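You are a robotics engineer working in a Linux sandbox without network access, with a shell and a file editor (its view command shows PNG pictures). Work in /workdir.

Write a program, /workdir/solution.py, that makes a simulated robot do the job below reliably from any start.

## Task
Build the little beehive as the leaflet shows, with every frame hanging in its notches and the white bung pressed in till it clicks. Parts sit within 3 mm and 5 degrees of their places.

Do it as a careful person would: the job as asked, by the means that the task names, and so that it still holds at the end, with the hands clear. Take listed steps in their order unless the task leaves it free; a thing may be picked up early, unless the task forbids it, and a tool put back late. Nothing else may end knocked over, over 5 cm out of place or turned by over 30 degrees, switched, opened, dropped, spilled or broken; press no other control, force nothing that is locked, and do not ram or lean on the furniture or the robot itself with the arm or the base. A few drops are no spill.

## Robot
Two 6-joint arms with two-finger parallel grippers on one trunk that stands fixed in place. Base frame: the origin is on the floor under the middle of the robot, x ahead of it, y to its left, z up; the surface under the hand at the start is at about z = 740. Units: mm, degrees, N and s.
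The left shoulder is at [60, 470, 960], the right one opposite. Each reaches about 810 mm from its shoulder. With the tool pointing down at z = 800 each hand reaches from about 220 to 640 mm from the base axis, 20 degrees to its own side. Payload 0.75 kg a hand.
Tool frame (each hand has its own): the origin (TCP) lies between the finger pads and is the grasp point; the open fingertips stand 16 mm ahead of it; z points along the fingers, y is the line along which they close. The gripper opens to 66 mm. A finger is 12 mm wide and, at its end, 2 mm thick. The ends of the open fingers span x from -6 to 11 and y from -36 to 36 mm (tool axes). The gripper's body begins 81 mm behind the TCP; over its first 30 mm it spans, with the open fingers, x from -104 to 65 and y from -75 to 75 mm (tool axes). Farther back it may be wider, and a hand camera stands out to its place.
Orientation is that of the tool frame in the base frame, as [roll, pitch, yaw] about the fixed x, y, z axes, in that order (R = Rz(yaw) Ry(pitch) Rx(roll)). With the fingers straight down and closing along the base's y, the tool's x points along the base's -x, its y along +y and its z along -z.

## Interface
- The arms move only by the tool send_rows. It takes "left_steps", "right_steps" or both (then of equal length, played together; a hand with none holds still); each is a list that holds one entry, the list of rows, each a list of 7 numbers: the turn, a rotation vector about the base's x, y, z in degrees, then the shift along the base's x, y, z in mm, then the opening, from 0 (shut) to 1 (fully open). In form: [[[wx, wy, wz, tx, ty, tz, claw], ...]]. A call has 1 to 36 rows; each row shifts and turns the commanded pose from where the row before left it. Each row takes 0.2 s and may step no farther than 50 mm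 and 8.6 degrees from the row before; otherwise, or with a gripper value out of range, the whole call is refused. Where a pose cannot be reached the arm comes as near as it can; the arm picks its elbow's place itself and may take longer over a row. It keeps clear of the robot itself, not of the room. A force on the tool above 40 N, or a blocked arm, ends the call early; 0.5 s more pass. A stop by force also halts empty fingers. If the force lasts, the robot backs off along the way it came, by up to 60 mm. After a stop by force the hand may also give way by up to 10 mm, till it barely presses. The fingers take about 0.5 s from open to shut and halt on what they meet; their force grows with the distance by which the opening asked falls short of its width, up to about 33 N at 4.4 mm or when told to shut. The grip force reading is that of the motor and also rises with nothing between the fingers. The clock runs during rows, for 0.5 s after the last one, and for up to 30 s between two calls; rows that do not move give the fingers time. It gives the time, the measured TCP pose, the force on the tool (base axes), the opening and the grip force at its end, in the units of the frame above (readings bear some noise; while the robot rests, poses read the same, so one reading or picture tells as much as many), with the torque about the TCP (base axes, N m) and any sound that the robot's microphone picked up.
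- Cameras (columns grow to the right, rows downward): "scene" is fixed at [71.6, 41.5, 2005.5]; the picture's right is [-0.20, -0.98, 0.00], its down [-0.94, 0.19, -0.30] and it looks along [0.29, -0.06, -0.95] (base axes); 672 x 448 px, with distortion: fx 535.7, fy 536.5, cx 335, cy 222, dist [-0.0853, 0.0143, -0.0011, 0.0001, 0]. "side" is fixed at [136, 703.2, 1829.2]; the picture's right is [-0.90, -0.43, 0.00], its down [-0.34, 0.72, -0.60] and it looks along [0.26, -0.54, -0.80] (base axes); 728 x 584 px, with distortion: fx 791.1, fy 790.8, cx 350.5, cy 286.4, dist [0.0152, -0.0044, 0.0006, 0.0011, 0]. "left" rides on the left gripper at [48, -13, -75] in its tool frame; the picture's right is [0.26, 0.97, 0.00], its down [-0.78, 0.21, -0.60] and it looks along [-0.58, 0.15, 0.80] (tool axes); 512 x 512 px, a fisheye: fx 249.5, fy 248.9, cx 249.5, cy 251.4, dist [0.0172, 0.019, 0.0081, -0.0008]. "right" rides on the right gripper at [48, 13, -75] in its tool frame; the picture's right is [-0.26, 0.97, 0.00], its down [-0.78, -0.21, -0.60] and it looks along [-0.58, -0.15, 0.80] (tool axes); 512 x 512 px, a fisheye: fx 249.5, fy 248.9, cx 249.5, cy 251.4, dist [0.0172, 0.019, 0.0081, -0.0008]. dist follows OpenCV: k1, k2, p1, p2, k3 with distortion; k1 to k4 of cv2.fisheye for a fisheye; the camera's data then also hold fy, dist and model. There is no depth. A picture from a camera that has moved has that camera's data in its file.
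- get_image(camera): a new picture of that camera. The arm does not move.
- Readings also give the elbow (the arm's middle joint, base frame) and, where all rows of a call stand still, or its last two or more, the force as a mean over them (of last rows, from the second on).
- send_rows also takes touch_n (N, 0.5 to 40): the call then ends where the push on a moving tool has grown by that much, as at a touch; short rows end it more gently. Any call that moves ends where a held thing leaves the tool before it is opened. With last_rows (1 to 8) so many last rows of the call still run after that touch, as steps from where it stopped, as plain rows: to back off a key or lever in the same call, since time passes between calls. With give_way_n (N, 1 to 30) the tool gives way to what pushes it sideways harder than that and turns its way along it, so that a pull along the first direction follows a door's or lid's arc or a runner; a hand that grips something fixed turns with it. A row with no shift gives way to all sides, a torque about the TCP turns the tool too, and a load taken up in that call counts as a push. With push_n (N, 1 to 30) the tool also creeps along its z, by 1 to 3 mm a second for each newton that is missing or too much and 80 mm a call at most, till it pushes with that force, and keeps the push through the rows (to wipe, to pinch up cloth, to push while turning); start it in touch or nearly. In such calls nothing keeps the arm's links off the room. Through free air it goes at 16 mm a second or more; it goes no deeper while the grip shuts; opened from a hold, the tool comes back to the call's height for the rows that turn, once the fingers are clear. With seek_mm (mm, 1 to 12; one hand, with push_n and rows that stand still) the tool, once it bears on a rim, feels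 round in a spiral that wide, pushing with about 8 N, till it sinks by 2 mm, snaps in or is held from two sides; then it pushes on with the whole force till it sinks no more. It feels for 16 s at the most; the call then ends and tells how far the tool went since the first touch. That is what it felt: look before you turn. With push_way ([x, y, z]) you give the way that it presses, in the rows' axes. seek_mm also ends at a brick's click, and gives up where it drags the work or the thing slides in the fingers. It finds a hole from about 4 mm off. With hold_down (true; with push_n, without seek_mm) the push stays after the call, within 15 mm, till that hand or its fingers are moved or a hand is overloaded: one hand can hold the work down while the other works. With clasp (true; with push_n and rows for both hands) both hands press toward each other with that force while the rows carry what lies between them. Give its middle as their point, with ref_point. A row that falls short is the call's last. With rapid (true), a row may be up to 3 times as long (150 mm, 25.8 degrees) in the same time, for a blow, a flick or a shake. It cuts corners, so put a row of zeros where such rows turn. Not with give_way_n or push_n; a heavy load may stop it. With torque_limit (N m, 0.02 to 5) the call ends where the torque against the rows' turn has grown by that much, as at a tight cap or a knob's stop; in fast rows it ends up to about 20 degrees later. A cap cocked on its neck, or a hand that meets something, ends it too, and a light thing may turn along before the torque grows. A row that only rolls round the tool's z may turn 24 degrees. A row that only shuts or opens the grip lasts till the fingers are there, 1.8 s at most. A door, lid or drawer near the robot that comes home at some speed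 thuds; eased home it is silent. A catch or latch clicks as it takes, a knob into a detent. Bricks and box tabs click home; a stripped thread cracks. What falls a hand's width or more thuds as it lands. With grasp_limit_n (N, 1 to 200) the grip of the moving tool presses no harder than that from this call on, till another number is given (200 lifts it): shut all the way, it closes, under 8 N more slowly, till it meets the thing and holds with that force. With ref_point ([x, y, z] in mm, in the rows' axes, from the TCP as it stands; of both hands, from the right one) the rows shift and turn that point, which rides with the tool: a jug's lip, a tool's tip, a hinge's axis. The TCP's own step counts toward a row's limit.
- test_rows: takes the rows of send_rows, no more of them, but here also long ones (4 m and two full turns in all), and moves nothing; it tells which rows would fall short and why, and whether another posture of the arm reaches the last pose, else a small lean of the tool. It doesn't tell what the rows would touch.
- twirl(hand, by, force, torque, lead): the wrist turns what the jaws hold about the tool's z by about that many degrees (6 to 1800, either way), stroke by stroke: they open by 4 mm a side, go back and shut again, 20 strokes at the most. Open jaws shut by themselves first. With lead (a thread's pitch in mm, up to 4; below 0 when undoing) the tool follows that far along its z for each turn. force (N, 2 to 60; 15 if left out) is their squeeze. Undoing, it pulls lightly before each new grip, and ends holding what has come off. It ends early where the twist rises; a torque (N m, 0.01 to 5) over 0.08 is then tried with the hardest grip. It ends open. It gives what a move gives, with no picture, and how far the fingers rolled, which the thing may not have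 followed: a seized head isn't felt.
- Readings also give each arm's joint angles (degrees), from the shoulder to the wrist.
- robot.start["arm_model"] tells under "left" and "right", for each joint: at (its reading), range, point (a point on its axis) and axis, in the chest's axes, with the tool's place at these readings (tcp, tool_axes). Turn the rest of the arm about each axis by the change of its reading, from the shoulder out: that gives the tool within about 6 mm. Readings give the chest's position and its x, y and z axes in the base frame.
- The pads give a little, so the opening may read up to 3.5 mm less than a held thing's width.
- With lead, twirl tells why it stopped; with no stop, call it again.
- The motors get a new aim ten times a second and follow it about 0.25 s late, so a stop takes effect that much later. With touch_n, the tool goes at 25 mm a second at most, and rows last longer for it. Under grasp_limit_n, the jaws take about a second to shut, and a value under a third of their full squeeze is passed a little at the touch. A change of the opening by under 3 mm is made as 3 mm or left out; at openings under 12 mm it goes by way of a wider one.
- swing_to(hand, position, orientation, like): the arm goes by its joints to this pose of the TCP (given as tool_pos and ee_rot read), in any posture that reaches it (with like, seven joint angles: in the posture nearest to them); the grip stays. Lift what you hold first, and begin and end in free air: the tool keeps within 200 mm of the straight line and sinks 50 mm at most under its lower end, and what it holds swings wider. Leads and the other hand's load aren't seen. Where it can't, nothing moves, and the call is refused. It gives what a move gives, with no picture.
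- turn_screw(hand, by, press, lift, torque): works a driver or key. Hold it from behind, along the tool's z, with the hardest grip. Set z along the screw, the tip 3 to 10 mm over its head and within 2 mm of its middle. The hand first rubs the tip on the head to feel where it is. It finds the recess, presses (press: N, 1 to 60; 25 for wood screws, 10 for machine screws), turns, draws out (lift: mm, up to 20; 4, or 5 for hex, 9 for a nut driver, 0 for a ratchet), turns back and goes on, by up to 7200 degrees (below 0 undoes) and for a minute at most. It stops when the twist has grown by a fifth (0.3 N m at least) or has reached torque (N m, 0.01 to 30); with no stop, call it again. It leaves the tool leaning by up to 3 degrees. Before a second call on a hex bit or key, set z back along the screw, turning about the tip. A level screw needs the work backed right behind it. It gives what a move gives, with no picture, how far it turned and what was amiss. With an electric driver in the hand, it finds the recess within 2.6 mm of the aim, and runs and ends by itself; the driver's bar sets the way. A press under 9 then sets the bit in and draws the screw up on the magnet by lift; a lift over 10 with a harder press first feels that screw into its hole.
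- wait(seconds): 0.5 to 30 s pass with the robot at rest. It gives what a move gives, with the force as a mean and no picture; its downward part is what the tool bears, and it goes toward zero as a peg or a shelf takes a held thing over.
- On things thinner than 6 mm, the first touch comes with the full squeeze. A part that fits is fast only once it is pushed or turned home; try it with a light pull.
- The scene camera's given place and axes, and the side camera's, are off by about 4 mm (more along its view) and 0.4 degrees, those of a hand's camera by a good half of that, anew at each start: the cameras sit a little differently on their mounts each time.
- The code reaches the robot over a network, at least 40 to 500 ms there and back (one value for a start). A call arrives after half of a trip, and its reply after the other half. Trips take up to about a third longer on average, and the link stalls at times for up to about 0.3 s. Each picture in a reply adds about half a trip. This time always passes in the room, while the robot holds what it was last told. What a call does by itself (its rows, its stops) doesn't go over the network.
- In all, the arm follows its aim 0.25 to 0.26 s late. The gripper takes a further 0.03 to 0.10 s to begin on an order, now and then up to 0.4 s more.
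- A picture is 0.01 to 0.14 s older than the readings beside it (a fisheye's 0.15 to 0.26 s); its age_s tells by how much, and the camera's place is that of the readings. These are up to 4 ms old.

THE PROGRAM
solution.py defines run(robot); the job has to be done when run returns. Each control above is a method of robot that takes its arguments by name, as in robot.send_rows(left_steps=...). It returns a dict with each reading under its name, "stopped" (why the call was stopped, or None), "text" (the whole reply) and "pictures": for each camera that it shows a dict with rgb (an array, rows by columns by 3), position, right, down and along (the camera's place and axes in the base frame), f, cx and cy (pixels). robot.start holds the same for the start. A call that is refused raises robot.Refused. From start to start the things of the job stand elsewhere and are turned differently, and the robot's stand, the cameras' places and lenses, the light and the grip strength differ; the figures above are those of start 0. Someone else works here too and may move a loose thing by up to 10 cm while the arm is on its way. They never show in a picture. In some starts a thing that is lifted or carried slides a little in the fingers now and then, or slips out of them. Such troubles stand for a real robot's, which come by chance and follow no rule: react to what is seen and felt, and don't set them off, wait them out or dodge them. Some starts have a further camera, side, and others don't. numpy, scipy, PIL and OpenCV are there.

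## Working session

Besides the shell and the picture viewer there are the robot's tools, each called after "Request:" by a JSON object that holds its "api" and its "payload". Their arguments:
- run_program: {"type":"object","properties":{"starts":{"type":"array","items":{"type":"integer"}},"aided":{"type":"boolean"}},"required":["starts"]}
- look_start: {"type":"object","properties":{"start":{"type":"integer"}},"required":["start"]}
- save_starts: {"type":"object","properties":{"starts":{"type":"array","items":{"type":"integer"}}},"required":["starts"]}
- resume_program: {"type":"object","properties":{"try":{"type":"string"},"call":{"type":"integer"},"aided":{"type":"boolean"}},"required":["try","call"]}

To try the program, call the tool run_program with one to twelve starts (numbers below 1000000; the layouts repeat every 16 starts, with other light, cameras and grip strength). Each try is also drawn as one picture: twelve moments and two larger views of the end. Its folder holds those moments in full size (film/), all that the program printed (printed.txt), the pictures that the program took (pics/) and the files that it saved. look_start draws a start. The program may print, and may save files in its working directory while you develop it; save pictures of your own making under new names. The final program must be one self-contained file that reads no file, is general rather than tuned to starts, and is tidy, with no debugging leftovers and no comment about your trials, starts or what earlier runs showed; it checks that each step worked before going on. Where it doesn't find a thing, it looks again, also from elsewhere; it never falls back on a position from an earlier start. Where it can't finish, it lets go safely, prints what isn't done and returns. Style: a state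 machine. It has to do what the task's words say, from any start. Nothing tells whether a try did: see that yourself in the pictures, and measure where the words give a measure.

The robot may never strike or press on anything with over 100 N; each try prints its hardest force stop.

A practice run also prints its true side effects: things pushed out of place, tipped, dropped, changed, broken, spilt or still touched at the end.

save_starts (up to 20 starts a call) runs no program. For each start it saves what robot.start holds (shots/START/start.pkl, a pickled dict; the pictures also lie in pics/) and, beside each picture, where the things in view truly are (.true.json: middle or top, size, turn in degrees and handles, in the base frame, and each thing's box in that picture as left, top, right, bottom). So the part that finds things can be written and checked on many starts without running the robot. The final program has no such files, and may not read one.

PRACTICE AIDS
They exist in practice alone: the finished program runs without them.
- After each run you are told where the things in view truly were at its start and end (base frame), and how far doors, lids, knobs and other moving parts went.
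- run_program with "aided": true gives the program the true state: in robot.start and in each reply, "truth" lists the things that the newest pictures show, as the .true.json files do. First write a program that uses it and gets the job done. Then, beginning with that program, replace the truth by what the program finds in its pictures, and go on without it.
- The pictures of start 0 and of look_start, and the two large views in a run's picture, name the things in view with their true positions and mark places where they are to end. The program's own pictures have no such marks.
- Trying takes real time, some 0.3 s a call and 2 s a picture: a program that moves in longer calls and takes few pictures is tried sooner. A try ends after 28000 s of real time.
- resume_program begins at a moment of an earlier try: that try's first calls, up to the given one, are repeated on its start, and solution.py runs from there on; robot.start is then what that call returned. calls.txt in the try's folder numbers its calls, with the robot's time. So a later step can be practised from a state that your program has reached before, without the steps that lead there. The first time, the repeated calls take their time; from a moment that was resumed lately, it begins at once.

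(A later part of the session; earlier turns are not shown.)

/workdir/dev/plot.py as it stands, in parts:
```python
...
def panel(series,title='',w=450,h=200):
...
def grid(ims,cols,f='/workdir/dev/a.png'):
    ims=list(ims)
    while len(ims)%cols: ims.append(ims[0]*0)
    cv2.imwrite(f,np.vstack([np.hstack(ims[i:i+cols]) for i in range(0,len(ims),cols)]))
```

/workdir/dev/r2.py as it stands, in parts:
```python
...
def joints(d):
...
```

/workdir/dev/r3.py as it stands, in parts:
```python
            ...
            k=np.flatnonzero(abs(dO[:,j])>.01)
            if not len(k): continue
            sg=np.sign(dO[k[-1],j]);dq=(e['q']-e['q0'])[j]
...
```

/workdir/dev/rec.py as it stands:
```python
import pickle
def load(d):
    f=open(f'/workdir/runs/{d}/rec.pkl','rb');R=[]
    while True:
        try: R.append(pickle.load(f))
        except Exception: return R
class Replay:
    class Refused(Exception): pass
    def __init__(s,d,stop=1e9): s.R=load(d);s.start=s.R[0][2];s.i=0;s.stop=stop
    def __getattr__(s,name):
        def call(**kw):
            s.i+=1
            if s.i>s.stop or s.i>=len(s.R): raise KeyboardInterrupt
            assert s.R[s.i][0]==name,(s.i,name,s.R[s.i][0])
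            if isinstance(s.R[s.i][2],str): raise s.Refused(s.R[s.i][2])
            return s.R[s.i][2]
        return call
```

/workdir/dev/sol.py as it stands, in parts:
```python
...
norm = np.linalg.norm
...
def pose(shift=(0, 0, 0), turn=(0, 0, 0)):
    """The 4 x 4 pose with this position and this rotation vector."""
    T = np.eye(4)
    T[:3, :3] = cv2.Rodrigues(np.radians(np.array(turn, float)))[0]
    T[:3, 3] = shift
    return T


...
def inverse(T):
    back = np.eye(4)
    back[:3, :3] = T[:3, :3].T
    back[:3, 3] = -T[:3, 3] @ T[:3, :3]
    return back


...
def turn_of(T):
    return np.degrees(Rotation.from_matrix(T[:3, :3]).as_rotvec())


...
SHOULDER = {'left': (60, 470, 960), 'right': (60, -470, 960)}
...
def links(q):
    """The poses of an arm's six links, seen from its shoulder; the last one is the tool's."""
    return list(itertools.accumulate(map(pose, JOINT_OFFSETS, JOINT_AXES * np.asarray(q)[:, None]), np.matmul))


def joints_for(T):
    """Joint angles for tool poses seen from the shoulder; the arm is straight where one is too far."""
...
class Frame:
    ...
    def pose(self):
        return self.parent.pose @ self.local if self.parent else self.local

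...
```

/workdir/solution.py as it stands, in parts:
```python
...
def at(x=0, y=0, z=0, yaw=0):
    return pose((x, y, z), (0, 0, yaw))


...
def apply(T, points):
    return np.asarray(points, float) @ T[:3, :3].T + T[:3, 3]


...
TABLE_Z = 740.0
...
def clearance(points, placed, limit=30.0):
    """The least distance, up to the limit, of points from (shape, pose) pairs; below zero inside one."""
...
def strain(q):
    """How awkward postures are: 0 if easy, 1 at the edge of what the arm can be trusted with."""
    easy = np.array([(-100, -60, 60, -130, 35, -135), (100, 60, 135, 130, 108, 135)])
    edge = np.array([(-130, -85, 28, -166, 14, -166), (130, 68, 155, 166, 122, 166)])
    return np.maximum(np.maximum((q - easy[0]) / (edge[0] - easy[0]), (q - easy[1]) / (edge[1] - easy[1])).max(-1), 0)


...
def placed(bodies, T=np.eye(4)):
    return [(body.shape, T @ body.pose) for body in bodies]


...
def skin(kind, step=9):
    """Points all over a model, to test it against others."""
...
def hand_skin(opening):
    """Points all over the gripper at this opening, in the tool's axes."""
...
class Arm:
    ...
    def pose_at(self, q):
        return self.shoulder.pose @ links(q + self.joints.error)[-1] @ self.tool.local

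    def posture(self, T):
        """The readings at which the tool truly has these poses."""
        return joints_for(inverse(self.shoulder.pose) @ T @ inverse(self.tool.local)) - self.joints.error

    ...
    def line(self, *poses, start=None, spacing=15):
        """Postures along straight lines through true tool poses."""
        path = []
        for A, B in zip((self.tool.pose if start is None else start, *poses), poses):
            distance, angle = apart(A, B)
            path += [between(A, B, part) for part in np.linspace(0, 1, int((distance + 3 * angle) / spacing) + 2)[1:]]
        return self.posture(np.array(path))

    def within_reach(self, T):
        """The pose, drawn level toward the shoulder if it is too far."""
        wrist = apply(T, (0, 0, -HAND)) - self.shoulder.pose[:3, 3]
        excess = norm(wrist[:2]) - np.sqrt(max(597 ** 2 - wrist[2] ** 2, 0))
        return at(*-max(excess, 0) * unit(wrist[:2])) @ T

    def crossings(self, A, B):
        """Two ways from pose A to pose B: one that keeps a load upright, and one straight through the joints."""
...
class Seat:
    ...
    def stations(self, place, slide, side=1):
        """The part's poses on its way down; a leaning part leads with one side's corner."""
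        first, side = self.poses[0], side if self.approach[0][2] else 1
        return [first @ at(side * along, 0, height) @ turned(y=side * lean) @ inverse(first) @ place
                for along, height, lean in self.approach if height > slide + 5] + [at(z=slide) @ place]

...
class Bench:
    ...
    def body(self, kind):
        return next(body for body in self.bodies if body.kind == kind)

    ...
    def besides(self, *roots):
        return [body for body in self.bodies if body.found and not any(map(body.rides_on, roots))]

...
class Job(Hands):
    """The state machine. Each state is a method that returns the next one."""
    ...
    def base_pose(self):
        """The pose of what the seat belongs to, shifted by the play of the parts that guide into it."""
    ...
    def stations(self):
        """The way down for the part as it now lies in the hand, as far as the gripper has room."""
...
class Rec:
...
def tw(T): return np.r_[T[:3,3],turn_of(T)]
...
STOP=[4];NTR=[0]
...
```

View /workdir/dev/a.png

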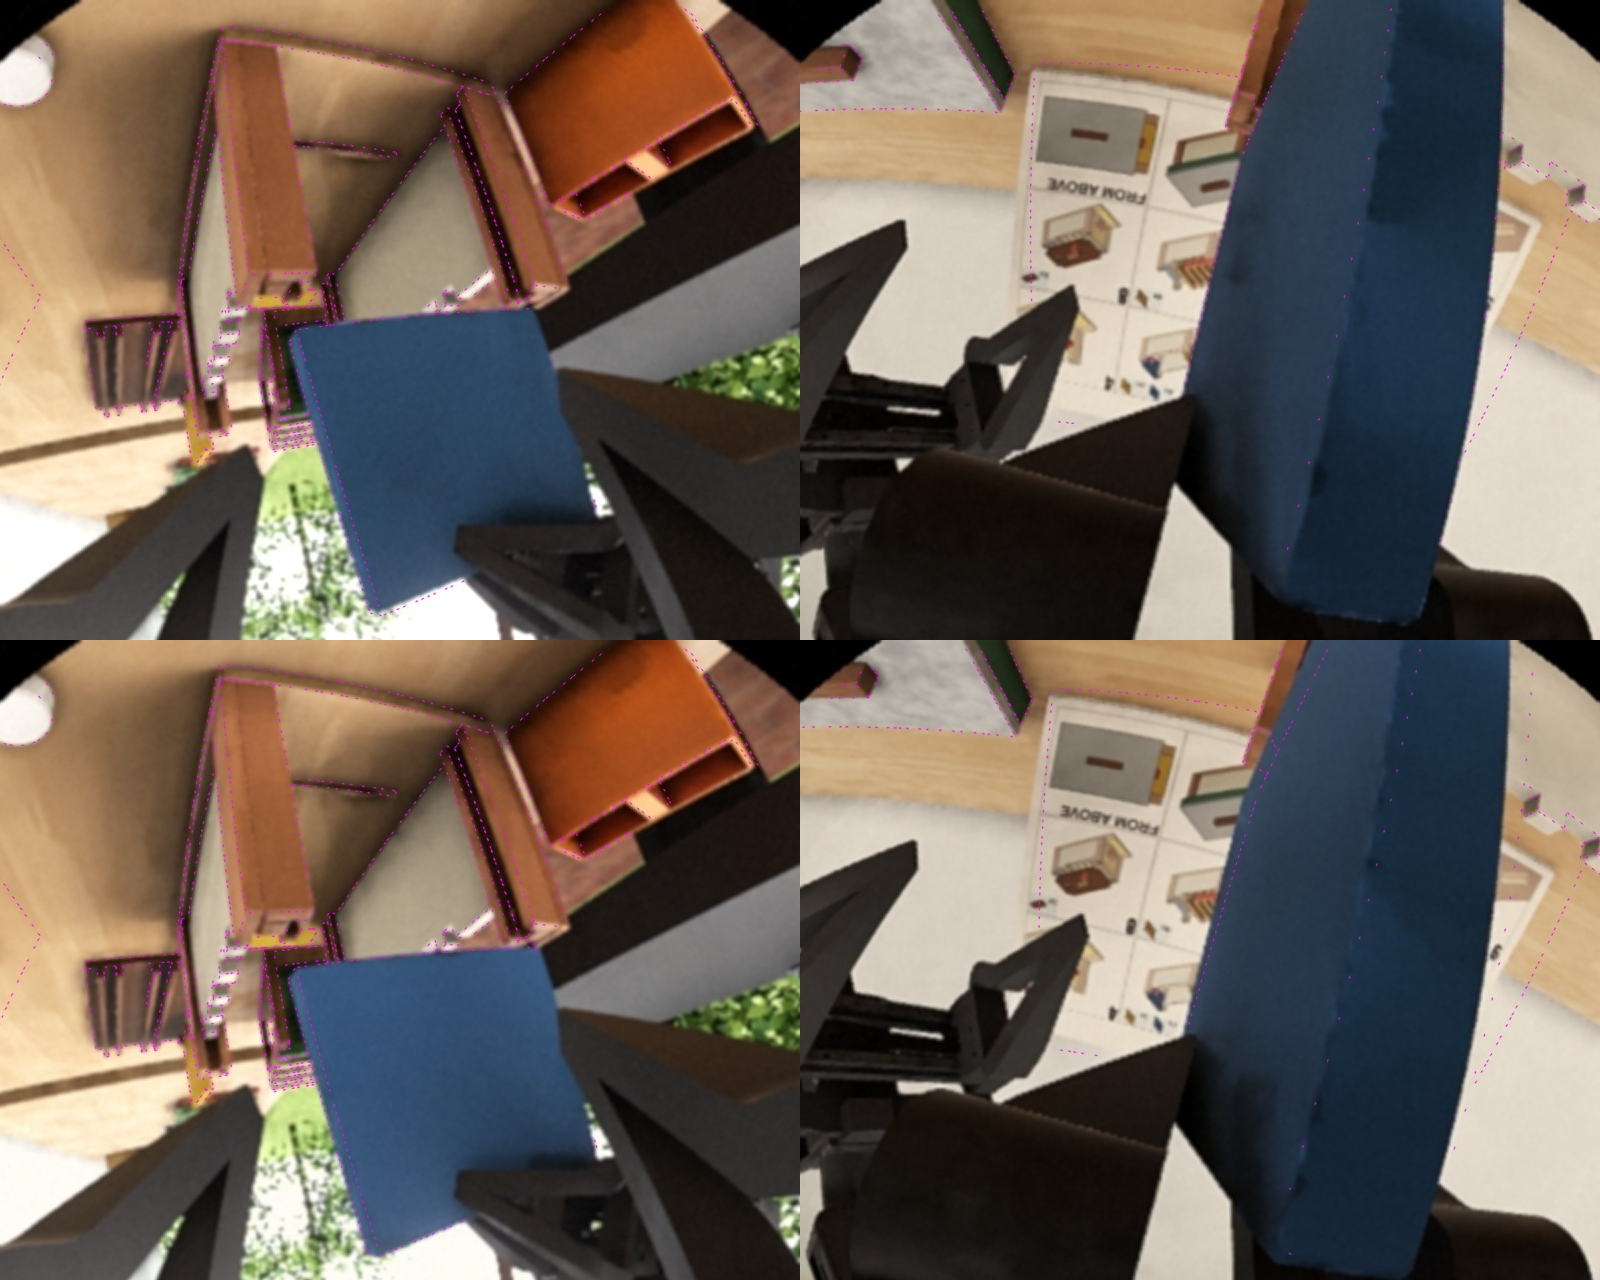

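```bash
cd /workdir/dev; rm a.png; sed -i 's/if not len(k): continue/if not len(k) or len(dO)<2: continue/' r3.py; python3 r3.py 009_start{4,6,9,13} 010_start{4,13} 2>&1 | tail -12
```

```text
0 -1 77 [-0.14  0.00  0.00  0.00 -0.04] res 0.11
0 1 75 [ 0.13  0.00  0.00  0.00  0.06] res 0.12
1 -1 114 [-0.39 -0.00  0.33  0.00 -0.16] res 0.23
1 1 174 [ 0.97 -0.00  0.18 -0.02  0.02] res 0.39
2 -1 135 [-0.32  0.00  0.16  0.02  0.03] res 0.36
2 1 204 [-0.04  0.00  0.01  0.06  0.10] res 0.30
3 -1 167 [-0.12  0.69  0.37 -0.22 -0.34] res 0.22
3 1 172 [-0.25  1.08  0.13 -0.25  0.12] res 0.30
4 -1 202 [-0.13  0.05  0.09 -0.24 -0.06] res 0.29
4 1 152 [ 0.08  0.92 -0.40 -0.23  0.01] res 0.30
5 -1 186 [ 0.12 -4.39 -3.75  0.00 -0.18] res 0.38
5 1 181 [ 0.25 -6.36 -5.19  0.00  0.19] res 0.30
```

View /workdir/dev/a.png

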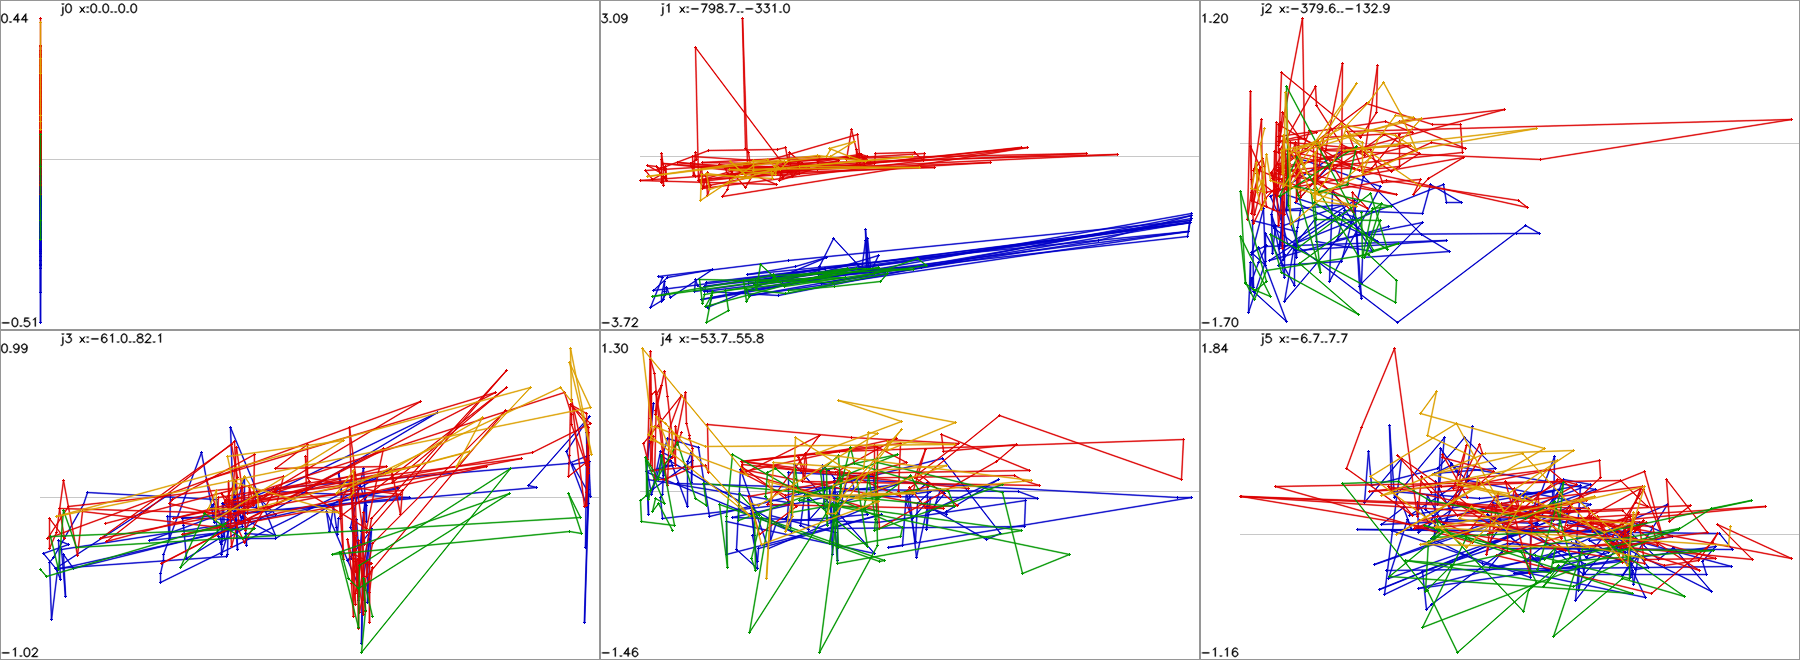

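```bash
cd /workdir/dev; cat > r4.py <<'E'
from r2 import *
import plot
ims=[]
for d,s in (('010_start13','left'),('009_start4','left')):
    J=[e for e in joints(d) if e['s']==s];n=np.array([e['n'] for e in J])
    A=np.array([turn_of(links(e['O'][-1])[-1]@inverse(links(e['q'])[-1])) for e in J]);L=np.array([e['O'][-1]-e['q'] for e in J]);dq=np.array([e['q']-e['q0'] for e in J])
    for j in (0,2,3,4,5): ims.append(plot.panel([(n[k],L[k,j]) for k in (dq[:,j]<-.15,dq[:,j]>.15,abs(dq[:,j])<.15)],f'j{j}',600,230))
    ims.append(plot.panel([(n,A[:,i]) for i in range(3)],'rot',600,230))
plot.grid(ims[:6],2)
E
python3 r4.py; sed -n '60,66p' ../runs/010_start13/calls.txt | cut -c1-400; python3 -c "
import rec;R=rec.load('010_start13');print(R[64][2]['text'][:900]);print(R[64][1])"
```

```text
60 134.9 s send_rows
61 135.0 s get_image
62 135.3 s get_image
63 136.7 s send_rows
64 137.8 s send_rows
65 139.0 s send_rows
66 139.1 s get_image
time: 137.8
left_tool_pos: [506.5, 48.5, 975.7]
left_ee_rot: [177.5, 42.6, 83.6]
left_contact_force: [2.9, -2.4, -4.9]
left_wrist_torque: [0.06, -0.07, 0.01]
left_gripper_width: 9.2
left_gripper_force: 33.3
left_joint angles: [32.3, 39.7, 0.0, 56.2, 40.2, 65.9, -74.1]
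left_elbow: [261.0, 343.2, 1153.1]
right_tool_pos: [395.5, -14.5, 974.0]
right_ee_rot: [-173.5, 54.2, -155.5]
right_contact_force: [-3.9, -10.4, 0.4]
right_wrist_torque: [0.12, 0.11, 0.16]
right_gripper_width: 66.0
right_gripper_force: 0.1
right_joint angles: [66.3, 23.2, 0.0, 90.9, -63.0, 44.1, 84.4]
right_elbow: [129.9, -311.9, 1212.0]
left joints allow a turn about the tool's z of: [100.0, -250.0]
chest position: [0.0, 0.0, 959.9]
chest axes: [[1.0, 0.0, 0.0], [0.0, 1.0, 0.0], [0.0, 0.0, 1.0]]
{'left_steps': [[[-0.11686277655168087, 0.26215646839791473, -0.1901440908583363, -1.9501493322007946, -2.1644449978281273, 0.7564317514069216, 0.0], [-0.2873136391179541, -0.15117656970742188, -0.012292925264121847, -0.2649899481888838, -0.582970159799288, 1.3229842315272435, 0.0], [0.0, 0.0, 0.0, 0.0, 0.0, 0.0, 0.0]]]}
```

View /workdir/dev/a.png

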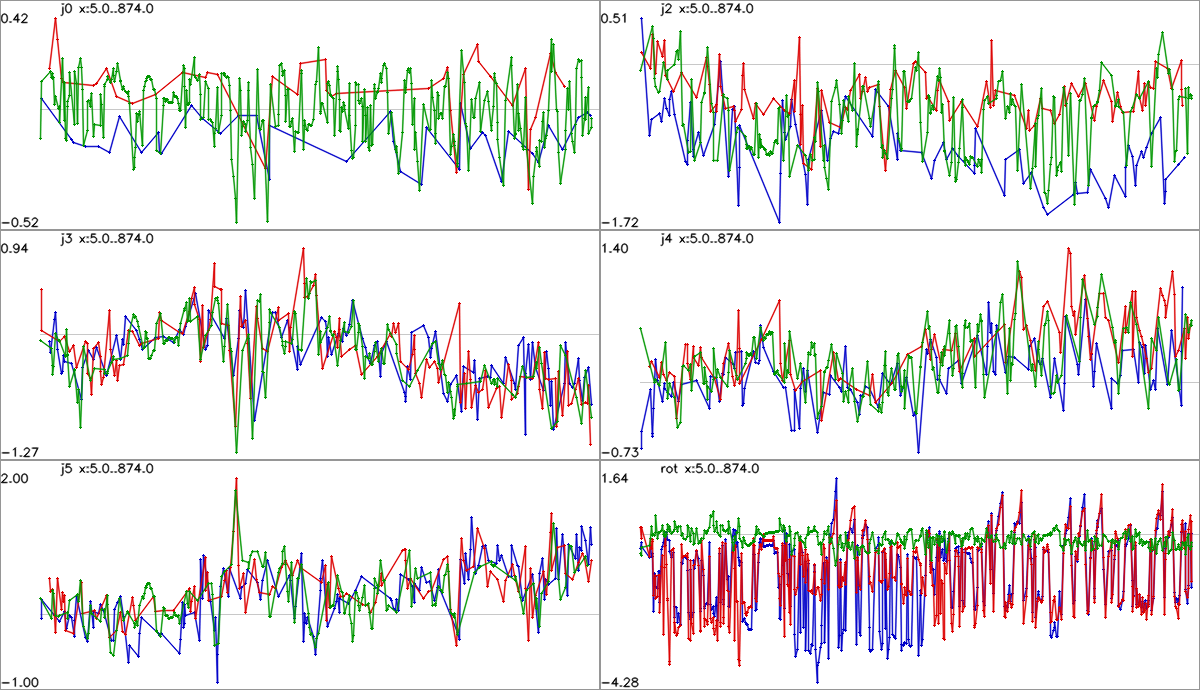

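```bash
cd /workdir/dev; cat > r5.py <<'E'
from r2 import *
E=lambda p,e:pose(p,Rotation.from_euler('xyz',e,degrees=True).as_rotvec(degrees=True))
def rd(T,k=1): return E(T[:3,3].round(k),Rotation.from_matrix(T[:3,:3]).as_euler('xyz',degrees=True).round(k))
def run(R,mode):
    C={};L=[];last=None
    for name,kw,r in R:
        if name=='swing_to': C[kw['hand']]=E(kw['position'],kw['orientation'])
        if name=='send_rows' and 'left_steps' in kw:
            s='left';S=inverse(pose(SHOULDER[s]))
            if mode=='call': C[s]=rd(C[s])
            for row in kw[s+'_steps'][0]:
                if mode=='rows1': row=np.round(row,1)
                if mode=='rowsrad': row=np.r_[np.degrees(np.radians(row[:3]).round(3)),row[3:]]
                if mode[:4]=='dead' and norm(row[:3])<float(mode[4:]): row=np.r_[0,0,0,row[3:]]
                p=C[s][:3,3]+row[3:6];C[s]=pose(turn=row[:3])@C[s];C[s][:3,3]=p
                if mode=='row': C[s]=rd(C[s])
            L.append(joints_for(S@C[s])-np.delete(r[s+'_joint angles'],2)*(-1,1,1,-1,1,-1))
    return np.array(L)
R=rec.load('010_start13')
for m in ('none','call','row','rows1','rowsrad','dead.05','dead.1','dead.2'):
    L=run(R,m);print(m,L.std(0),L[-100:].mean(0),np.median(abs(np.diff(L,axis=0)),0))
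E
python3 r5.py
```

```text
none [ 0.15  1.33  0.42  0.35  0.34  0.40] [-0.04 -1.25 -0.45 -0.46  0.42  0.56] [ 0.09  0.11  0.16  0.13  0.15  0.16]
call [ 0.35  1.31  0.72  1.37  0.80  1.35] [-0.69 -1.72  0.89  3.02 -0.69 -3.05] [ 0.08  0.12  0.16  0.16  0.16  0.18]
row [ 0.23  1.39  0.99  1.37  0.97  1.35] [ 0.11 -0.98 -1.10 -1.53  1.35  1.94] [ 0.08  0.11  0.16  0.14  0.15  0.18]
rows1 [ 0.31  1.33  0.57  1.26  0.72  1.70] [ 0.66 -1.60  0.20 -3.07 -1.00  3.92] [ 0.08  0.11  0.17  0.15  0.16  0.18]
rowsrad [ 0.18  1.36  0.57  0.62  0.60  0.81] [ 0.10 -1.42 -0.09 -0.83 -0.23  1.39] [ 0.08  0.11  0.17  0.15  0.14  0.17]
dead.05 [ 0.15  1.34  0.45  0.44  0.42  0.69] [ 0.02 -1.17 -0.70 -0.91  0.74  1.96] [ 0.09  0.11  0.16  0.13  0.14  0.16]
dead.1 [ 0.19  1.38  0.79  0.45  0.95  0.63] [-0.17 -0.86 -1.37 -0.60  1.87  1.24] [ 0.09  0.11  0.17  0.14  0.15  0.16]
dead.2 [ 0.23  1.40  0.88  0.88  1.03  1.05] [-0.18 -0.90 -1.26 -0.46  1.73  1.04] [ 0.09  0.12  0.18  0.15  0.14  0.18]
```

```bash
cd /tmp/rp; export OMP_NUM_THREADS=1 OPENBLAS_NUM_THREADS=1; cat > /workdir/dev/rp.py <<'E'
import sys,os;sys.path[:0]=['/workdir','/workdir/dev'];os.makedirs('/tmp/rp',exist_ok=True);os.chdir('/tmp/rp')
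import solution as S,rec,cv2,numpy as np
from solution import *
def upto(d,n):
    J=Job(S.Rec(rec.Replay(d,n)));S.STOP[0]=99
    try: J.run()
    except KeyboardInterrupt: pass
    return J
E
cat > /workdir/dev/r1.py <<'E'
from rp import *
J=upto('010_start4',48);arm=J.way.arm;part=J.part
tools=J.base_pose()@np.array(J.stations())@inverse(part.local);goal=arm.within_reach(at(z=10)@tools[0]);start=arm.tool.pose
print(arm.posture(tools),strain(arm.posture(tools)),arm.posture(goal),arm.joints.error,tw(part.local@J.way.grip.tool))
points=np.vstack([hand_skin(9)[::2],apply(arm.load.local,skin(arm.load.kind,20))]);B=J.besides(arm.tool)
for height in (135,165,205):
    A,Bp=(arm.within_reach(at(z=max(0,TABLE_Z+height-apply(T,points)[:,2].min()))@T) for T in (start,goal))
    for cr in arm.crossings(A,Bp):
        path=np.vstack([arm.line(A,start=start,spacing=35),cr,arm.line(goal,start=Bp,spacing=30)])
        print(height,strain(path).max(),abs(np.diff(path,axis=0)).max(),min((clearance(apply(arm.pose_at(q),points),placed([b])),b.kind) for q in cr for b in B))
print(tw(J.body('leaflet').pose))
E
python3 /workdir/dev/r1.py; cd /workdir; grep -v look runs/010_start13/log.txt | sed 's/  */ /g' | cut -c1-150 | awk '$1>470' | head -32
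```

```text
Setback: the left hand finds no free way
[[-37.6  42.8  49.9 -35.8  69.4  68.8]
 [-37.6  43.1  52.2 -36.5  67.5  70.6]
 [-37.4  42.7  53.4 -36.8  67.0  71.4]
 [-37.8  43.7  52.8 -35.6  66.9  70.7]
 [-38.5  45.5  53.0 -34.2  65.5  70.6]
 [-38.5  48.0  57.1 -36.4  60.3  75.3]
 [-38.5  49.1  58.1 -37.3  58.8  76.8]] [0.3 0.2 0.2 0.2 0.2 0.1 0.1] [-37.6  42.8  48.2 -35.4  70.9  67.6] [ 1.0  0.2 -0.5 -2.6 -2.2 -2.0] [-0.8 -0.1 -0.0 -0.1 -0.5  0.1]
135 0.3691724814746151 3.2289302341501482 (np.float64(7.718293705490663), 'leaflet')
135 0.3691724814746151 3.2289172888732267 (np.float64(6.565976468906698), 'leaflet')
165 0.419221263100769 4.283318889769504 (np.float64(1.6241966400364465), 'leaflet')
165 0.4192212631007739 4.283318889769504 (np.float64(3.047245587768666), 'leaflet')
205 0.741447359007154 6.830737618385747 (np.float64(3.283503648434973), 'leaflet')
205 0.7414473590071597 6.830737618385932 (np.float64(2.3555186430475836), 'leaflet')
[ 700.4  -52.3  748.3  -89.0    4.8 -154.4]
485 t556 == carry entrance wall 
490 t568 == insert entrance wall 
495 t573 steer z140 miss [ 0.6 -1.4 -2.9 -0.1 -0.3 -0.2] hand [1.6 0.6 0.6] Fz -0.7 T-B [1.2 0.7 0.1] tilt 5
500 t577 steer z140 miss [-0.9 1.5 1.6 0.4 0.4 0.1] hand [ 1.4 -0.4 0.2] Fz 0.1 T-B [ 0.7 0.9 -0.4] tilt 5
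505 t581 steer z140 miss [ 1.3 0.5 -0.3 0.2 -0.1 0.1] hand [ 1.4 -0.4 0.5] Fz -0.5 T-B [-0.1 0.9 -0.4] tilt 5
510 t585 steer z140 miss [ 2.0 -0.2 -1.1 -0.0 -0.3 -0.0] hand [2.5 0.4 0.6] Fz -1.7 T-B [0.4 1.3 0.5] tilt 5
515 t589 steer z125 miss [-1.1 -0.9 -0.8 -0.3 0.3 0.1] hand [2.4 0.9 0.3] Fz -2.5 T-B [0.2 0.7 0.4] tilt 5
520 t594 steer z125 miss [-1.4 -0.9 0.3 -0.3 0.5 -0.1] hand [2.4 0.7 0.2] Fz -2.4 T-B [0.2 0.7 0.3] tilt 5
525 t598 steer z125 miss [-1.3 -1.5 0.2 -0.5 0.4 -0.2] hand [2.5 0.6 0.1] Fz -1.9 T-B [0.7 0.7 0.4] tilt 5
530 t602 steer z125 miss [-1.1 -2.0 -0.5 -0.6 0.2 -0.3] hand [2.5 0.8 0.2] Fz -1.4 T-B [1.1 0.6 1.1] tilt 5
535 t606 steer z140 miss [-1.4 -0.7 3.2 -0.4 0.1 0.1] hand [2.9 0.3 0.4] Fz -0.8 T-B [1.6 2.1 0.9] tilt 5
540 t610 steer z140 miss [-0.8 -1.1 -0.0 -0.4 0.3 0.1] hand [2.5 0.3 0.2] Fz -1.1 T-B [1.3 1.4 0.2] tilt 5
545 t614 steer z140 miss [ 1.2 -0.1 -0.7 -0.2 -0.3 0.0] hand [2.5 0.4 0.5] Fz -3.0 T-B [ 2.1 1.2 -0.1] tilt 5
550 t618 steer z140 miss [ 1.2 -0.4 -0.7 -0.4 -0.2 0.1] hand [2.5 0.4 0.4] Fz -2.2 T-B [ 2.2 1.3 -0.1] tilt 5
555 t623 steer z125 miss [ 0.2 1.7 3.2 0.6 -1.4 -0.0] hand [2.2 0.4 2.3] Fz 6.1 T-B [1.5 0.8 0.5] tilt 4
558 t624 steer z125 miss [ 0.4 1.4 4.7 0.0 -0.0 -0.2] hand [2.3 0.2 4.1] Fz 3.7 T-B [1.7 1.4 0.1] tilt 5
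561 t626 steer z125 miss [ 3.0 -0.1 -0.5 0.3 -4.5 -0.0] hand [ 1.9 0.0 10.7] Fz 13.3 T-B [1.8 1.3 1.3] tilt 3
564 t629 steer z140 miss [ 0.2 -0.6 -0.4 -0.0 -0.6 0.2] hand [ 1.3 -0.3 11.2] Fz 0.6 T-B [2.4 0.9 0.6] tilt 5
569 t633 steer z125 miss [-1.9 -0.0 3.0 0.3 0.4 0.0] hand [ 1.5 -0.2 11.3] Fz 6.2 T-B [1.7 0.9 0.6] tilt 6
572 t635 steer z125 miss [-2.2 0.0 3.0 0.3 0.5 0.1] hand [ 1.4 -0.1 11.2] Fz 2.8 T-B [1.7 0.7 0.5] tilt 6
575 t637 steer z125 miss [-1.8 -0.1 3.0 0.0 0.5 0.2] hand [ 1.4 -0.2 11.3] Fz 4.8 T-B [2.6 1.5 0.6] tilt 6
578 t639 steer z125 miss [-1.8 -0.1 2.9 0.1 0.5 0.2] hand [ 1.6 -0.1 11.2] Fz 6.8 T-B [2.6 1.4 0.7] tilt 6
583 t643 steer z140 miss [-0.5 -1.3 -0.2 -0.5 0.0 0.1] hand [ 1.4 -0.2 11.2] Fz -0.9 T-B [2.7 0.8 0.3] tilt 5
588 t647 steer z140 miss [-0.3 0.7 0.3 -0.0 0.0 0.2] hand [ 1.5 -0.3 11.3] Fz -0.3 T-B [ 3.0 1.7 -0.1] tilt 6
593 t651 steer z140 miss [-0.0 -0.1 0.4 -0.2 -0.1 -0.0] hand [ 1.4 -0.4 11.4] Fz -1.4 T-B [2.7 1.5 0.7] tilt 5
598 t656 steer z126 miss [-2.1 -0.1 3.1 0.2 0.7 -0.1] hand [ 1.4 -0.4 11.3] Fz 4.0 T-B [2.7 1.3 0.5] tilt 6
601 t657 steer z126 miss [-2.2 -0.0 3.0 0.2 0.6 -0.2] hand [ 1.5 -0.3 11.3] Fz 1.0 T-B [3.6 1.5 0.6] tilt 6
604 t659 steer z126 miss [-2.1 -0.3 2.5 0.3 0.2 0.2] hand [ 1.5 -0.4 11.3] Fz 2.0 T-B [3.1 0.9 1.1] tilt 6
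607 t661 steer z126 miss [-2.1 -0.2 2.7 -0.1 0.3 0.3] hand [ 1.3 -0.3 11.3] Fz 7.4 T-B [2.9 0.1 0.9] tilt 6
607 t661 TROUBLE the entrance wall does not go in
607 t661 == recover entrance wall 
611 t667 == carry entrance wall 
```

```bash
cd /workdir && ls && wc -l src/*.py dev/*.py && cat dev/build.sh && cat src/a_base.py src/b_kit.py
```

```text
__pycache__
dev
pics
runs
shots
solution.py
src
start0
    84 src/a_base.py
   188 src/b_kit.py
   147 src/c_belief.py
   274 src/d_sight.py
   107 src/e_find.py
   214 src/f_arm.py
   137 src/g_grips.py
   161 src/h_plan.py
   202 src/i_bench.py
   143 src/j_hands.py
   271 src/k_job.py
    16 dev/b1.py
    41 dev/b2.py
    16 dev/c1.py
    28 dev/d1.py
    17 dev/e1.py
    12 dev/e2.py
    24 dev/e3.py
    30 dev/e4.py
     8 dev/e5.py
    45 dev/e6.py
     7 dev/ed.py
    19 dev/f1.py
     7 dev/f2.py
   109 dev/fit0.py
    28 dev/g1.py
    17 dev/g2.py
    40 dev/g3.py
    33 dev/geo0.py
    21 dev/k1.py
    22 dev/k2.py
    37 dev/kin.py
     3 dev/m2.py
    42 dev/mod0.py
    11 dev/mont.py
    38 dev/mot0.py
     9 dev/ov.py
     8 dev/p1.py
    37 dev/p2.py
    20 dev/plot.py
    11 dev/r1.py
    22 dev/r2.py
    24 dev/r3.py
     9 dev/r4.py
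    21 dev/r5.py
    17 dev/rec.py
     8 dev/rp.py
    71 dev/sim.py
    29 dev/slice.py
    10 dev/sm.py
  1928 dev/sol.py
    12 dev/t1.py
    15 dev/t2.py
    14 dev/t3.py
    12 dev/t4.py
    29 dev/t5.py
    15 dev/tab.py
    61 dev/tail.py
     8 dev/v.py
    11 dev/zoom.py
  5000 total
#!/bin/bash
# build.sh [tail files...]
cd /workdir; cat src/?_*.py > dev/sol.py; cat dev/sol.py "$@" > solution.py; python3 -m py_compile solution.py
"""Builds the little beehive with two arms, in the order of its leaflet.

Pictures are matched against box models of the kit. One Kalman filter holds where every part is and how far the
arms and cameras are from their readings. The hive is slid over the table to where an arm can reach the next seat,
each part is steered into its seat by sight, and it is checked there before the next one is taken.
Units: mm, degrees, N.
"""
import collections
import functools
import itertools

import cv2
import numpy as np
from scipy import ndimage, sparse
from scipy.sparse import csgraph
from scipy.spatial.transform import Rotation

norm = np.linalg.norm


# ---------------------------------------------------------------------------------------------------- geometry

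def pose(shift=(0, 0, 0), turn=(0, 0, 0)):
    """The 4 x 4 pose with this position and this rotation vector."""
    T = np.eye(4)
    T[:3, :3] = cv2.Rodrigues(np.radians(np.array(turn, float)))[0]
    T[:3, 3] = shift
    return T


def at(x=0, y=0, z=0, yaw=0):
    return pose((x, y, z), (0, 0, yaw))


def turned(x=0, y=0, z=0):
    return pose(turn=(x, y, z))


def inverse(T):
    back = np.eye(4)
    back[:3, :3] = T[:3, :3].T
    back[:3, 3] = -T[:3, 3] @ T[:3, :3]
    return back


def apply(T, points):
    return np.asarray(points, float) @ T[:3, :3].T + T[:3, 3]


def turn_of(T):
    return np.degrees(Rotation.from_matrix(T[:3, :3]).as_rotvec())


def yaw_of(T):
    return np.degrees(np.arctan2(T[1, 0], T[0, 0]))


def wrap(angle):
    return (angle + 180) % 360 - 180


def unit(v):
    return v / (norm(v, axis=-1, keepdims=True) + 1e-12)


def between(A, B, part):
    """The pose that lies this part of the way from A to B."""
    step = inverse(A) @ B
    return A @ pose(part * step[:3, 3], part * turn_of(step))


def apart(A, B):
    """Distance and angle between two poses."""
    step = inverse(A) @ B
    return norm(step[:3, 3]), norm(turn_of(step))


def adjoint(T):
    """Takes a small shift and turn in the axes of T to the same motion in the outer axes."""
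    x, y, z = np.radians(T[:3, 3])
    A = np.zeros((6, 6))
    A[:3, :3] = A[3:, 3:] = T[:3, :3]
    A[:3, 3:] = np.array([[0, -z, y], [z, 0, -x], [-y, x, 0]]) @ T[:3, :3]
    return A


# ---------------------------------------------------------------------------------------------------- the kit

TABLE_Z = 740.0

# Colours from shade to full light, in a picture that is balanced on the table's middle colour.
PALETTE = {
    'table': ((140, 108, 75), (200, 165, 120), (222, 193, 150)),
    'pine': ((160, 127, 90), (213, 182, 137), (230, 203, 160)),
    'lime': ((130, 100, 65), (223, 194, 152), (255, 235, 200)),
    'cedar': ((77, 44, 25), (154, 102, 67), (210, 158, 118)),
    'walnut': ((46, 28, 16), (95, 64, 45), (160, 118, 92)),
    'wax': ((43, 26, 4), (100, 72, 22), (212, 177, 69)),
    'yellow': ((150, 115, 30), (222, 190, 67), (252, 228, 102)),
    'orange': ((70, 20, 4), (177, 88, 31), (248, 165, 85)),
    'red': ((86, 19, 11), (184, 58, 49), (225, 110, 103)),
    'green': ((25, 40, 14), (55, 105, 52), (105, 178, 110)),
    'bottle': ((30, 48, 31), (46, 72, 50), (72, 104, 78)),
    'blue': ((36, 60, 90), (61, 104, 152), (112, 166, 220)),
    'white': ((120, 113, 100), (197, 191, 179), (270, 272, 265)),
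    'zinc': ((160, 163, 165), (195, 201, 207), (221, 228, 236)),
    'steel': ((70, 55, 35), (125, 110, 80), (200, 190, 170)),
    'robot': ((10, 10, 10), (40, 40, 40), (80, 80, 82)),
}
MATERIALS = list(PALETTE)
BACKGROUND = len(MATERIALS)

FRAME_NOTCHES = (24, -10, -44, -78)
EXCLUDER_NOTCH = 48
FLOOR_TOP, WALL_TOP, POST_TOP = 12, 112, 138


def box(material, x, y, z, mirror='', round_=False):
    """A box (or upright cylinder) and its mirror images. Each span is (from, to) or a half width."""
    boxes = [np.array([(-v, v) if np.isscalar(v) else sorted(v) for v in (x, y, z)], float)]
    for axis in map('xy'.index, mirror):
        boxes += [np.where(np.arange(3)[:, None] == axis, -b[:, ::-1], b) for b in boxes]
    return [(MATERIALS.index(material) if material else BACKGROUND, b, round_) for b in boxes]


def side_wall():
    notches = [(x, 9.9) for x in FRAME_NOTCHES] + [(EXCLUDER_NOTCH, 4.9)]
    ends = sorted([-100.4, 100.4] + [x + side * half for x, half in notches for side in (-1, 1)])
    return [box('white', 100.4, 5, (0, 92))] + [box('white', ends[i:i + 2], 5, (92, 100)) for i in range(0, 12, 2)]


def wall_rack():
    def rails(x, y, mirror=''):
        return [box('walnut', x, (y + side * 5.8, y + side * 11.9), (8, 19.6), mirror) for side in (-1, 1)]
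    return [box('walnut', 124, 74.3, (0, 8)), *rails(124, 0), *rails(124, 52),
            *rails((16, 31), -52, 'x'), *rails((105, 120), -52, 'x')]


POST = (FLOOR_TOP, POST_TOP)
MODELS = {
    'floor': [box('pine', (-158.8, 118.7), 73.7, (0, FLOOR_TOP)),
              box('cedar', (95.3, 118.7), (67.6, 73.7), POST, 'xy'),
              box('cedar', (112.6, 118.7), (50.3, 67.6), POST, 'xy'),
              box('cedar', (101.4, 112.6), (56.4, 67.6), POST, 'xy'),
              box('cedar', (95.3, 101.4), (50.3, 56.4), POST, 'xy'),
              box('pine', (54.7, 58.6), 40, (FLOOR_TOP, FLOOR_TOP + 5)),
              box('yellow', (-157, -123.3), 50, (FLOOR_TOP, FLOOR_TOP + 0.3))],
    'side wall': side_wall(),
    'end wall': [box('blue', 56, 5, (0, 100))],
    'entrance wall': [box('yellow', 56, 5, (21, 100)), box('yellow', (15.8, 56), 5, (0, 21), 'x'),
                      box('steel', (20.7, 24.5), (-10.5, -5), (0, 36), 'x'),
                      box('steel', (15.7, 24.5), (-12.5, -10.5), (0, 36), 'x')],
    'gate': [box('red', 19.8, 2, (0, 52)), box('red', 12, (-21, -2), (40.2, 51.5))],
    'feeder': [box('orange', (14.2, 16.8), 54, (0, 84), 'x'), box('orange', 14.2, (51.4, 54), (0, 84), 'y'),
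               box('orange', 14.2, 6.2, (68, 84)), box('orange', 14.2, 51.4, (0, 3))],
    'excluder': [box('green', 4, 67, (-8, 0)), box('green', 1.2, 54.7, (-98, -8))],
    'frame': [box('lime', 9.1, 67, (-8, 0)), box('lime', 7.7, (46, 52.6), (-85, -8), 'y'),
              box('lime', 4.7, 46, (-85, -78.5)), box('wax', 1.5, 46, (-78.5, -8))],
    'crown board': [box('walnut', 112, 49, (0, 5.8)), box('walnut', 94, (49, 67), (0, 5.8), 'y'),
                    box('lime', 29.8, 7.9, (5.8, 21.6)), box(None, (65, 87), 11, (5, 5.85), round_=True)],
    'bung': [box('white', 15, 15, (8, 19.6), round_=True), box('white', 10, 10, (0, 8), round_=True)],
    'roof': [box('bottle', (121, 127.4), 82.5, (0, 26), 'x'), box('bottle', 121, (76, 82.5), (0, 26), 'y'),
             box('zinc', 127.4, 82.5, (26, 37)), box('cedar', 44, 8.4, (37, 55))],
    'rack': wall_rack(),
    'cradle': [box('walnut', 114.5, 66.7, (0, 7.5)), box('walnut', 114.5, (57.3, 66.7), (86.2, 102), 'y'),
               box('walnut', (100, 114.5), (57.3, 66.7), (7.5, 86.2), 'xy')],
    'block': [box('walnut', 57.4, 30, (0, 2.5)), box('walnut', (2.5, 57.4), 30, (2.5, 18)),
              box('walnut', (-57.4, 2.5), (2.6, 11.6), (2.5, 25.8), 'y')],
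    'leaflet': [box('white', (0, 297), 205, (-2, 0))],
    'table': [box('table', (100, 1200), 1200, (TABLE_Z - 100, TABLE_Z))],
}


class Shape:
    """A union of boxes and upright cylinders, with sample points on its edges and faces."""
    EDGE_STEP = 2.5

    def __init__(self, groups):
        materials, spans, rounds = zip(*itertools.chain(*groups))
        self.material, self.round = np.array(materials), np.array(rounds)
        self.low, self.high = np.array(spans).transpose(2, 0, 1)
        self.middle, self.half = (self.low + self.high) / 2, (self.high - self.low) / 2
        self.bounds = np.array([self.low.min(0), self.high.max(0)])
        self.corners = np.array(list(itertools.product(*self.bounds.T)))
        self.edge, self.tangent = self.sample_edges()
        self.rank = np.arange(len(self.edge)) * 0.618034 % 1

    def sample_edges(self):
        points, tangents = [], []
        for middle, half, is_round in zip(self.middle, self.half, self.round):
            if is_round:
                a = np.linspace(0, 2 * np.pi, 36, endpoint=False)
                for end in (-1, 1):
                    points.append(middle + half * np.c_[np.cos(a), np.sin(a), np.full(36, end)])
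                    tangents.append(np.c_[-np.sin(a), np.cos(a), np.zeros(36)])
                continue
            for axis, u, v in itertools.product(range(3), (-1, 1), (-1, 1)):
                n = round(2 * half[axis] / self.EDGE_STEP)
                line = np.c_[np.linspace(-1, 1, 2 * n + 1)[1::2], np.full(n, u), np.full(n, v)]
                points.append(middle + half * np.roll(line, axis, 1))
                tangents.append(np.tile(np.eye(3)[axis], (n, 1)))
        points, tangents = np.vstack(points), np.vstack(tangents)
        u = np.cross(tangents, np.where(abs(tangents[:, 2:]) > 0.5, [1, 0, 0], [0, 0, 1]))
        v = np.cross(tangents, u)
        around = [self.material_at(points + 0.2 * (i * u + j * v)) for i, j in ((1, 1), (1, -1), (-1, -1), (-1, 1))]
        a, b, c, d = around
        real = ~((a == b) & (c == d) | (a == d) & (b == c)) & (np.min(around, 0) < 0)
        return points[real], tangents[real]

    def distances(self, points):
        """Signed distance of each point from each solid."""
        out = abs(points[:, None] - self.middle)
        out[:, self.round, 0] = norm(out[:, self.round, :2], axis=2)
        out[:, self.round, 1] = 0
        out -= self.half
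        return norm(np.maximum(out, 0), axis=2) + np.minimum(out.max(2), 0)

    def material_at(self, points):
        inside = self.distances(points)[:, ::-1] < 0
        return np.where(inside.any(1), self.material[::-1][inside.argmax(1)], -1)

    def cast(self, origin, rays):
        """The rays that pass the bounds: their indices, depths, and the materials and face axes that they hit."""
        def slabs(scale, low, high):
            near, far = 0, np.inf
            for axis in range(3):
                a, b = low[:, axis, None] * scale[axis], high[:, axis, None] * scale[axis]
                near, far = np.maximum(near, np.minimum(a, b)), np.minimum(far, np.maximum(a, b))
            return near, far

        scale = np.ascontiguousarray(1 / (rays.T + 1e-12), np.float32)
        low, high = np.float32(self.low - origin), np.float32(self.high - origin)
        index = np.flatnonzero(np.less(*slabs(scale, low.min(0)[None], high.max(0)[None])))
        scale = scale.take(index, 1)
        near, far = slabs(scale, low, high)
        for i in np.flatnonzero(self.round):
            flat, off = rays[index, :2], (origin - self.middle[i])[:2]
            a, b = (flat * flat).sum(1) + 1e-12, flat @ off
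            root = np.sqrt(np.maximum(b * b - a * (off @ off - self.half[i, 0] ** 2), 0))
            near[i], far[i] = np.maximum(near[i], (-b - root) / a), np.minimum(far[i], (root - b) / a)
        near[near >= far] = np.inf
        solid = near.argmin(0)
        face = np.minimum(low[solid] * scale.T, high[solid] * scale.T).argmax(1)
        return index, near.min(0), self.material[solid], face


@functools.lru_cache(None)
def shape_of(kind):
    return Shape(MODELS[kind])


def cast(rays, placed):
    """Depth, body number, material and face that rays from the origin hit among (shape, pose) pairs."""
    depth = np.full(len(rays), np.inf)
    body, material, face = (np.full(len(rays), v) for v in (-1, BACKGROUND, -1))
    for number, (shape, T) in enumerate(placed):
        index, d, m, f = shape.cast(inverse(T)[:3, 3], rays @ T[:3, :3])
        nearer = d < depth[index]
        index = index[nearer]
        depth[index], body[index], material[index], face[index] = d[nearer], number, m[nearer], f[nearer]
    return depth, body, material, face


def clearance(points, placed, limit=30.0):
    """The least distance, up to the limit, of points from (shape, pose) pairs; below zero inside one."""
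    for shape, T in placed:
        local = (points - T[:3, 3]) @ T[:3, :3]
        reach = max(limit, 0)
        local = local[((local > shape.bounds[0] - reach) & (local < shape.bounds[1] + reach)).all(1)]
        if len(local):
            limit = min(limit, shape.distances(local).min())
    return limit
```

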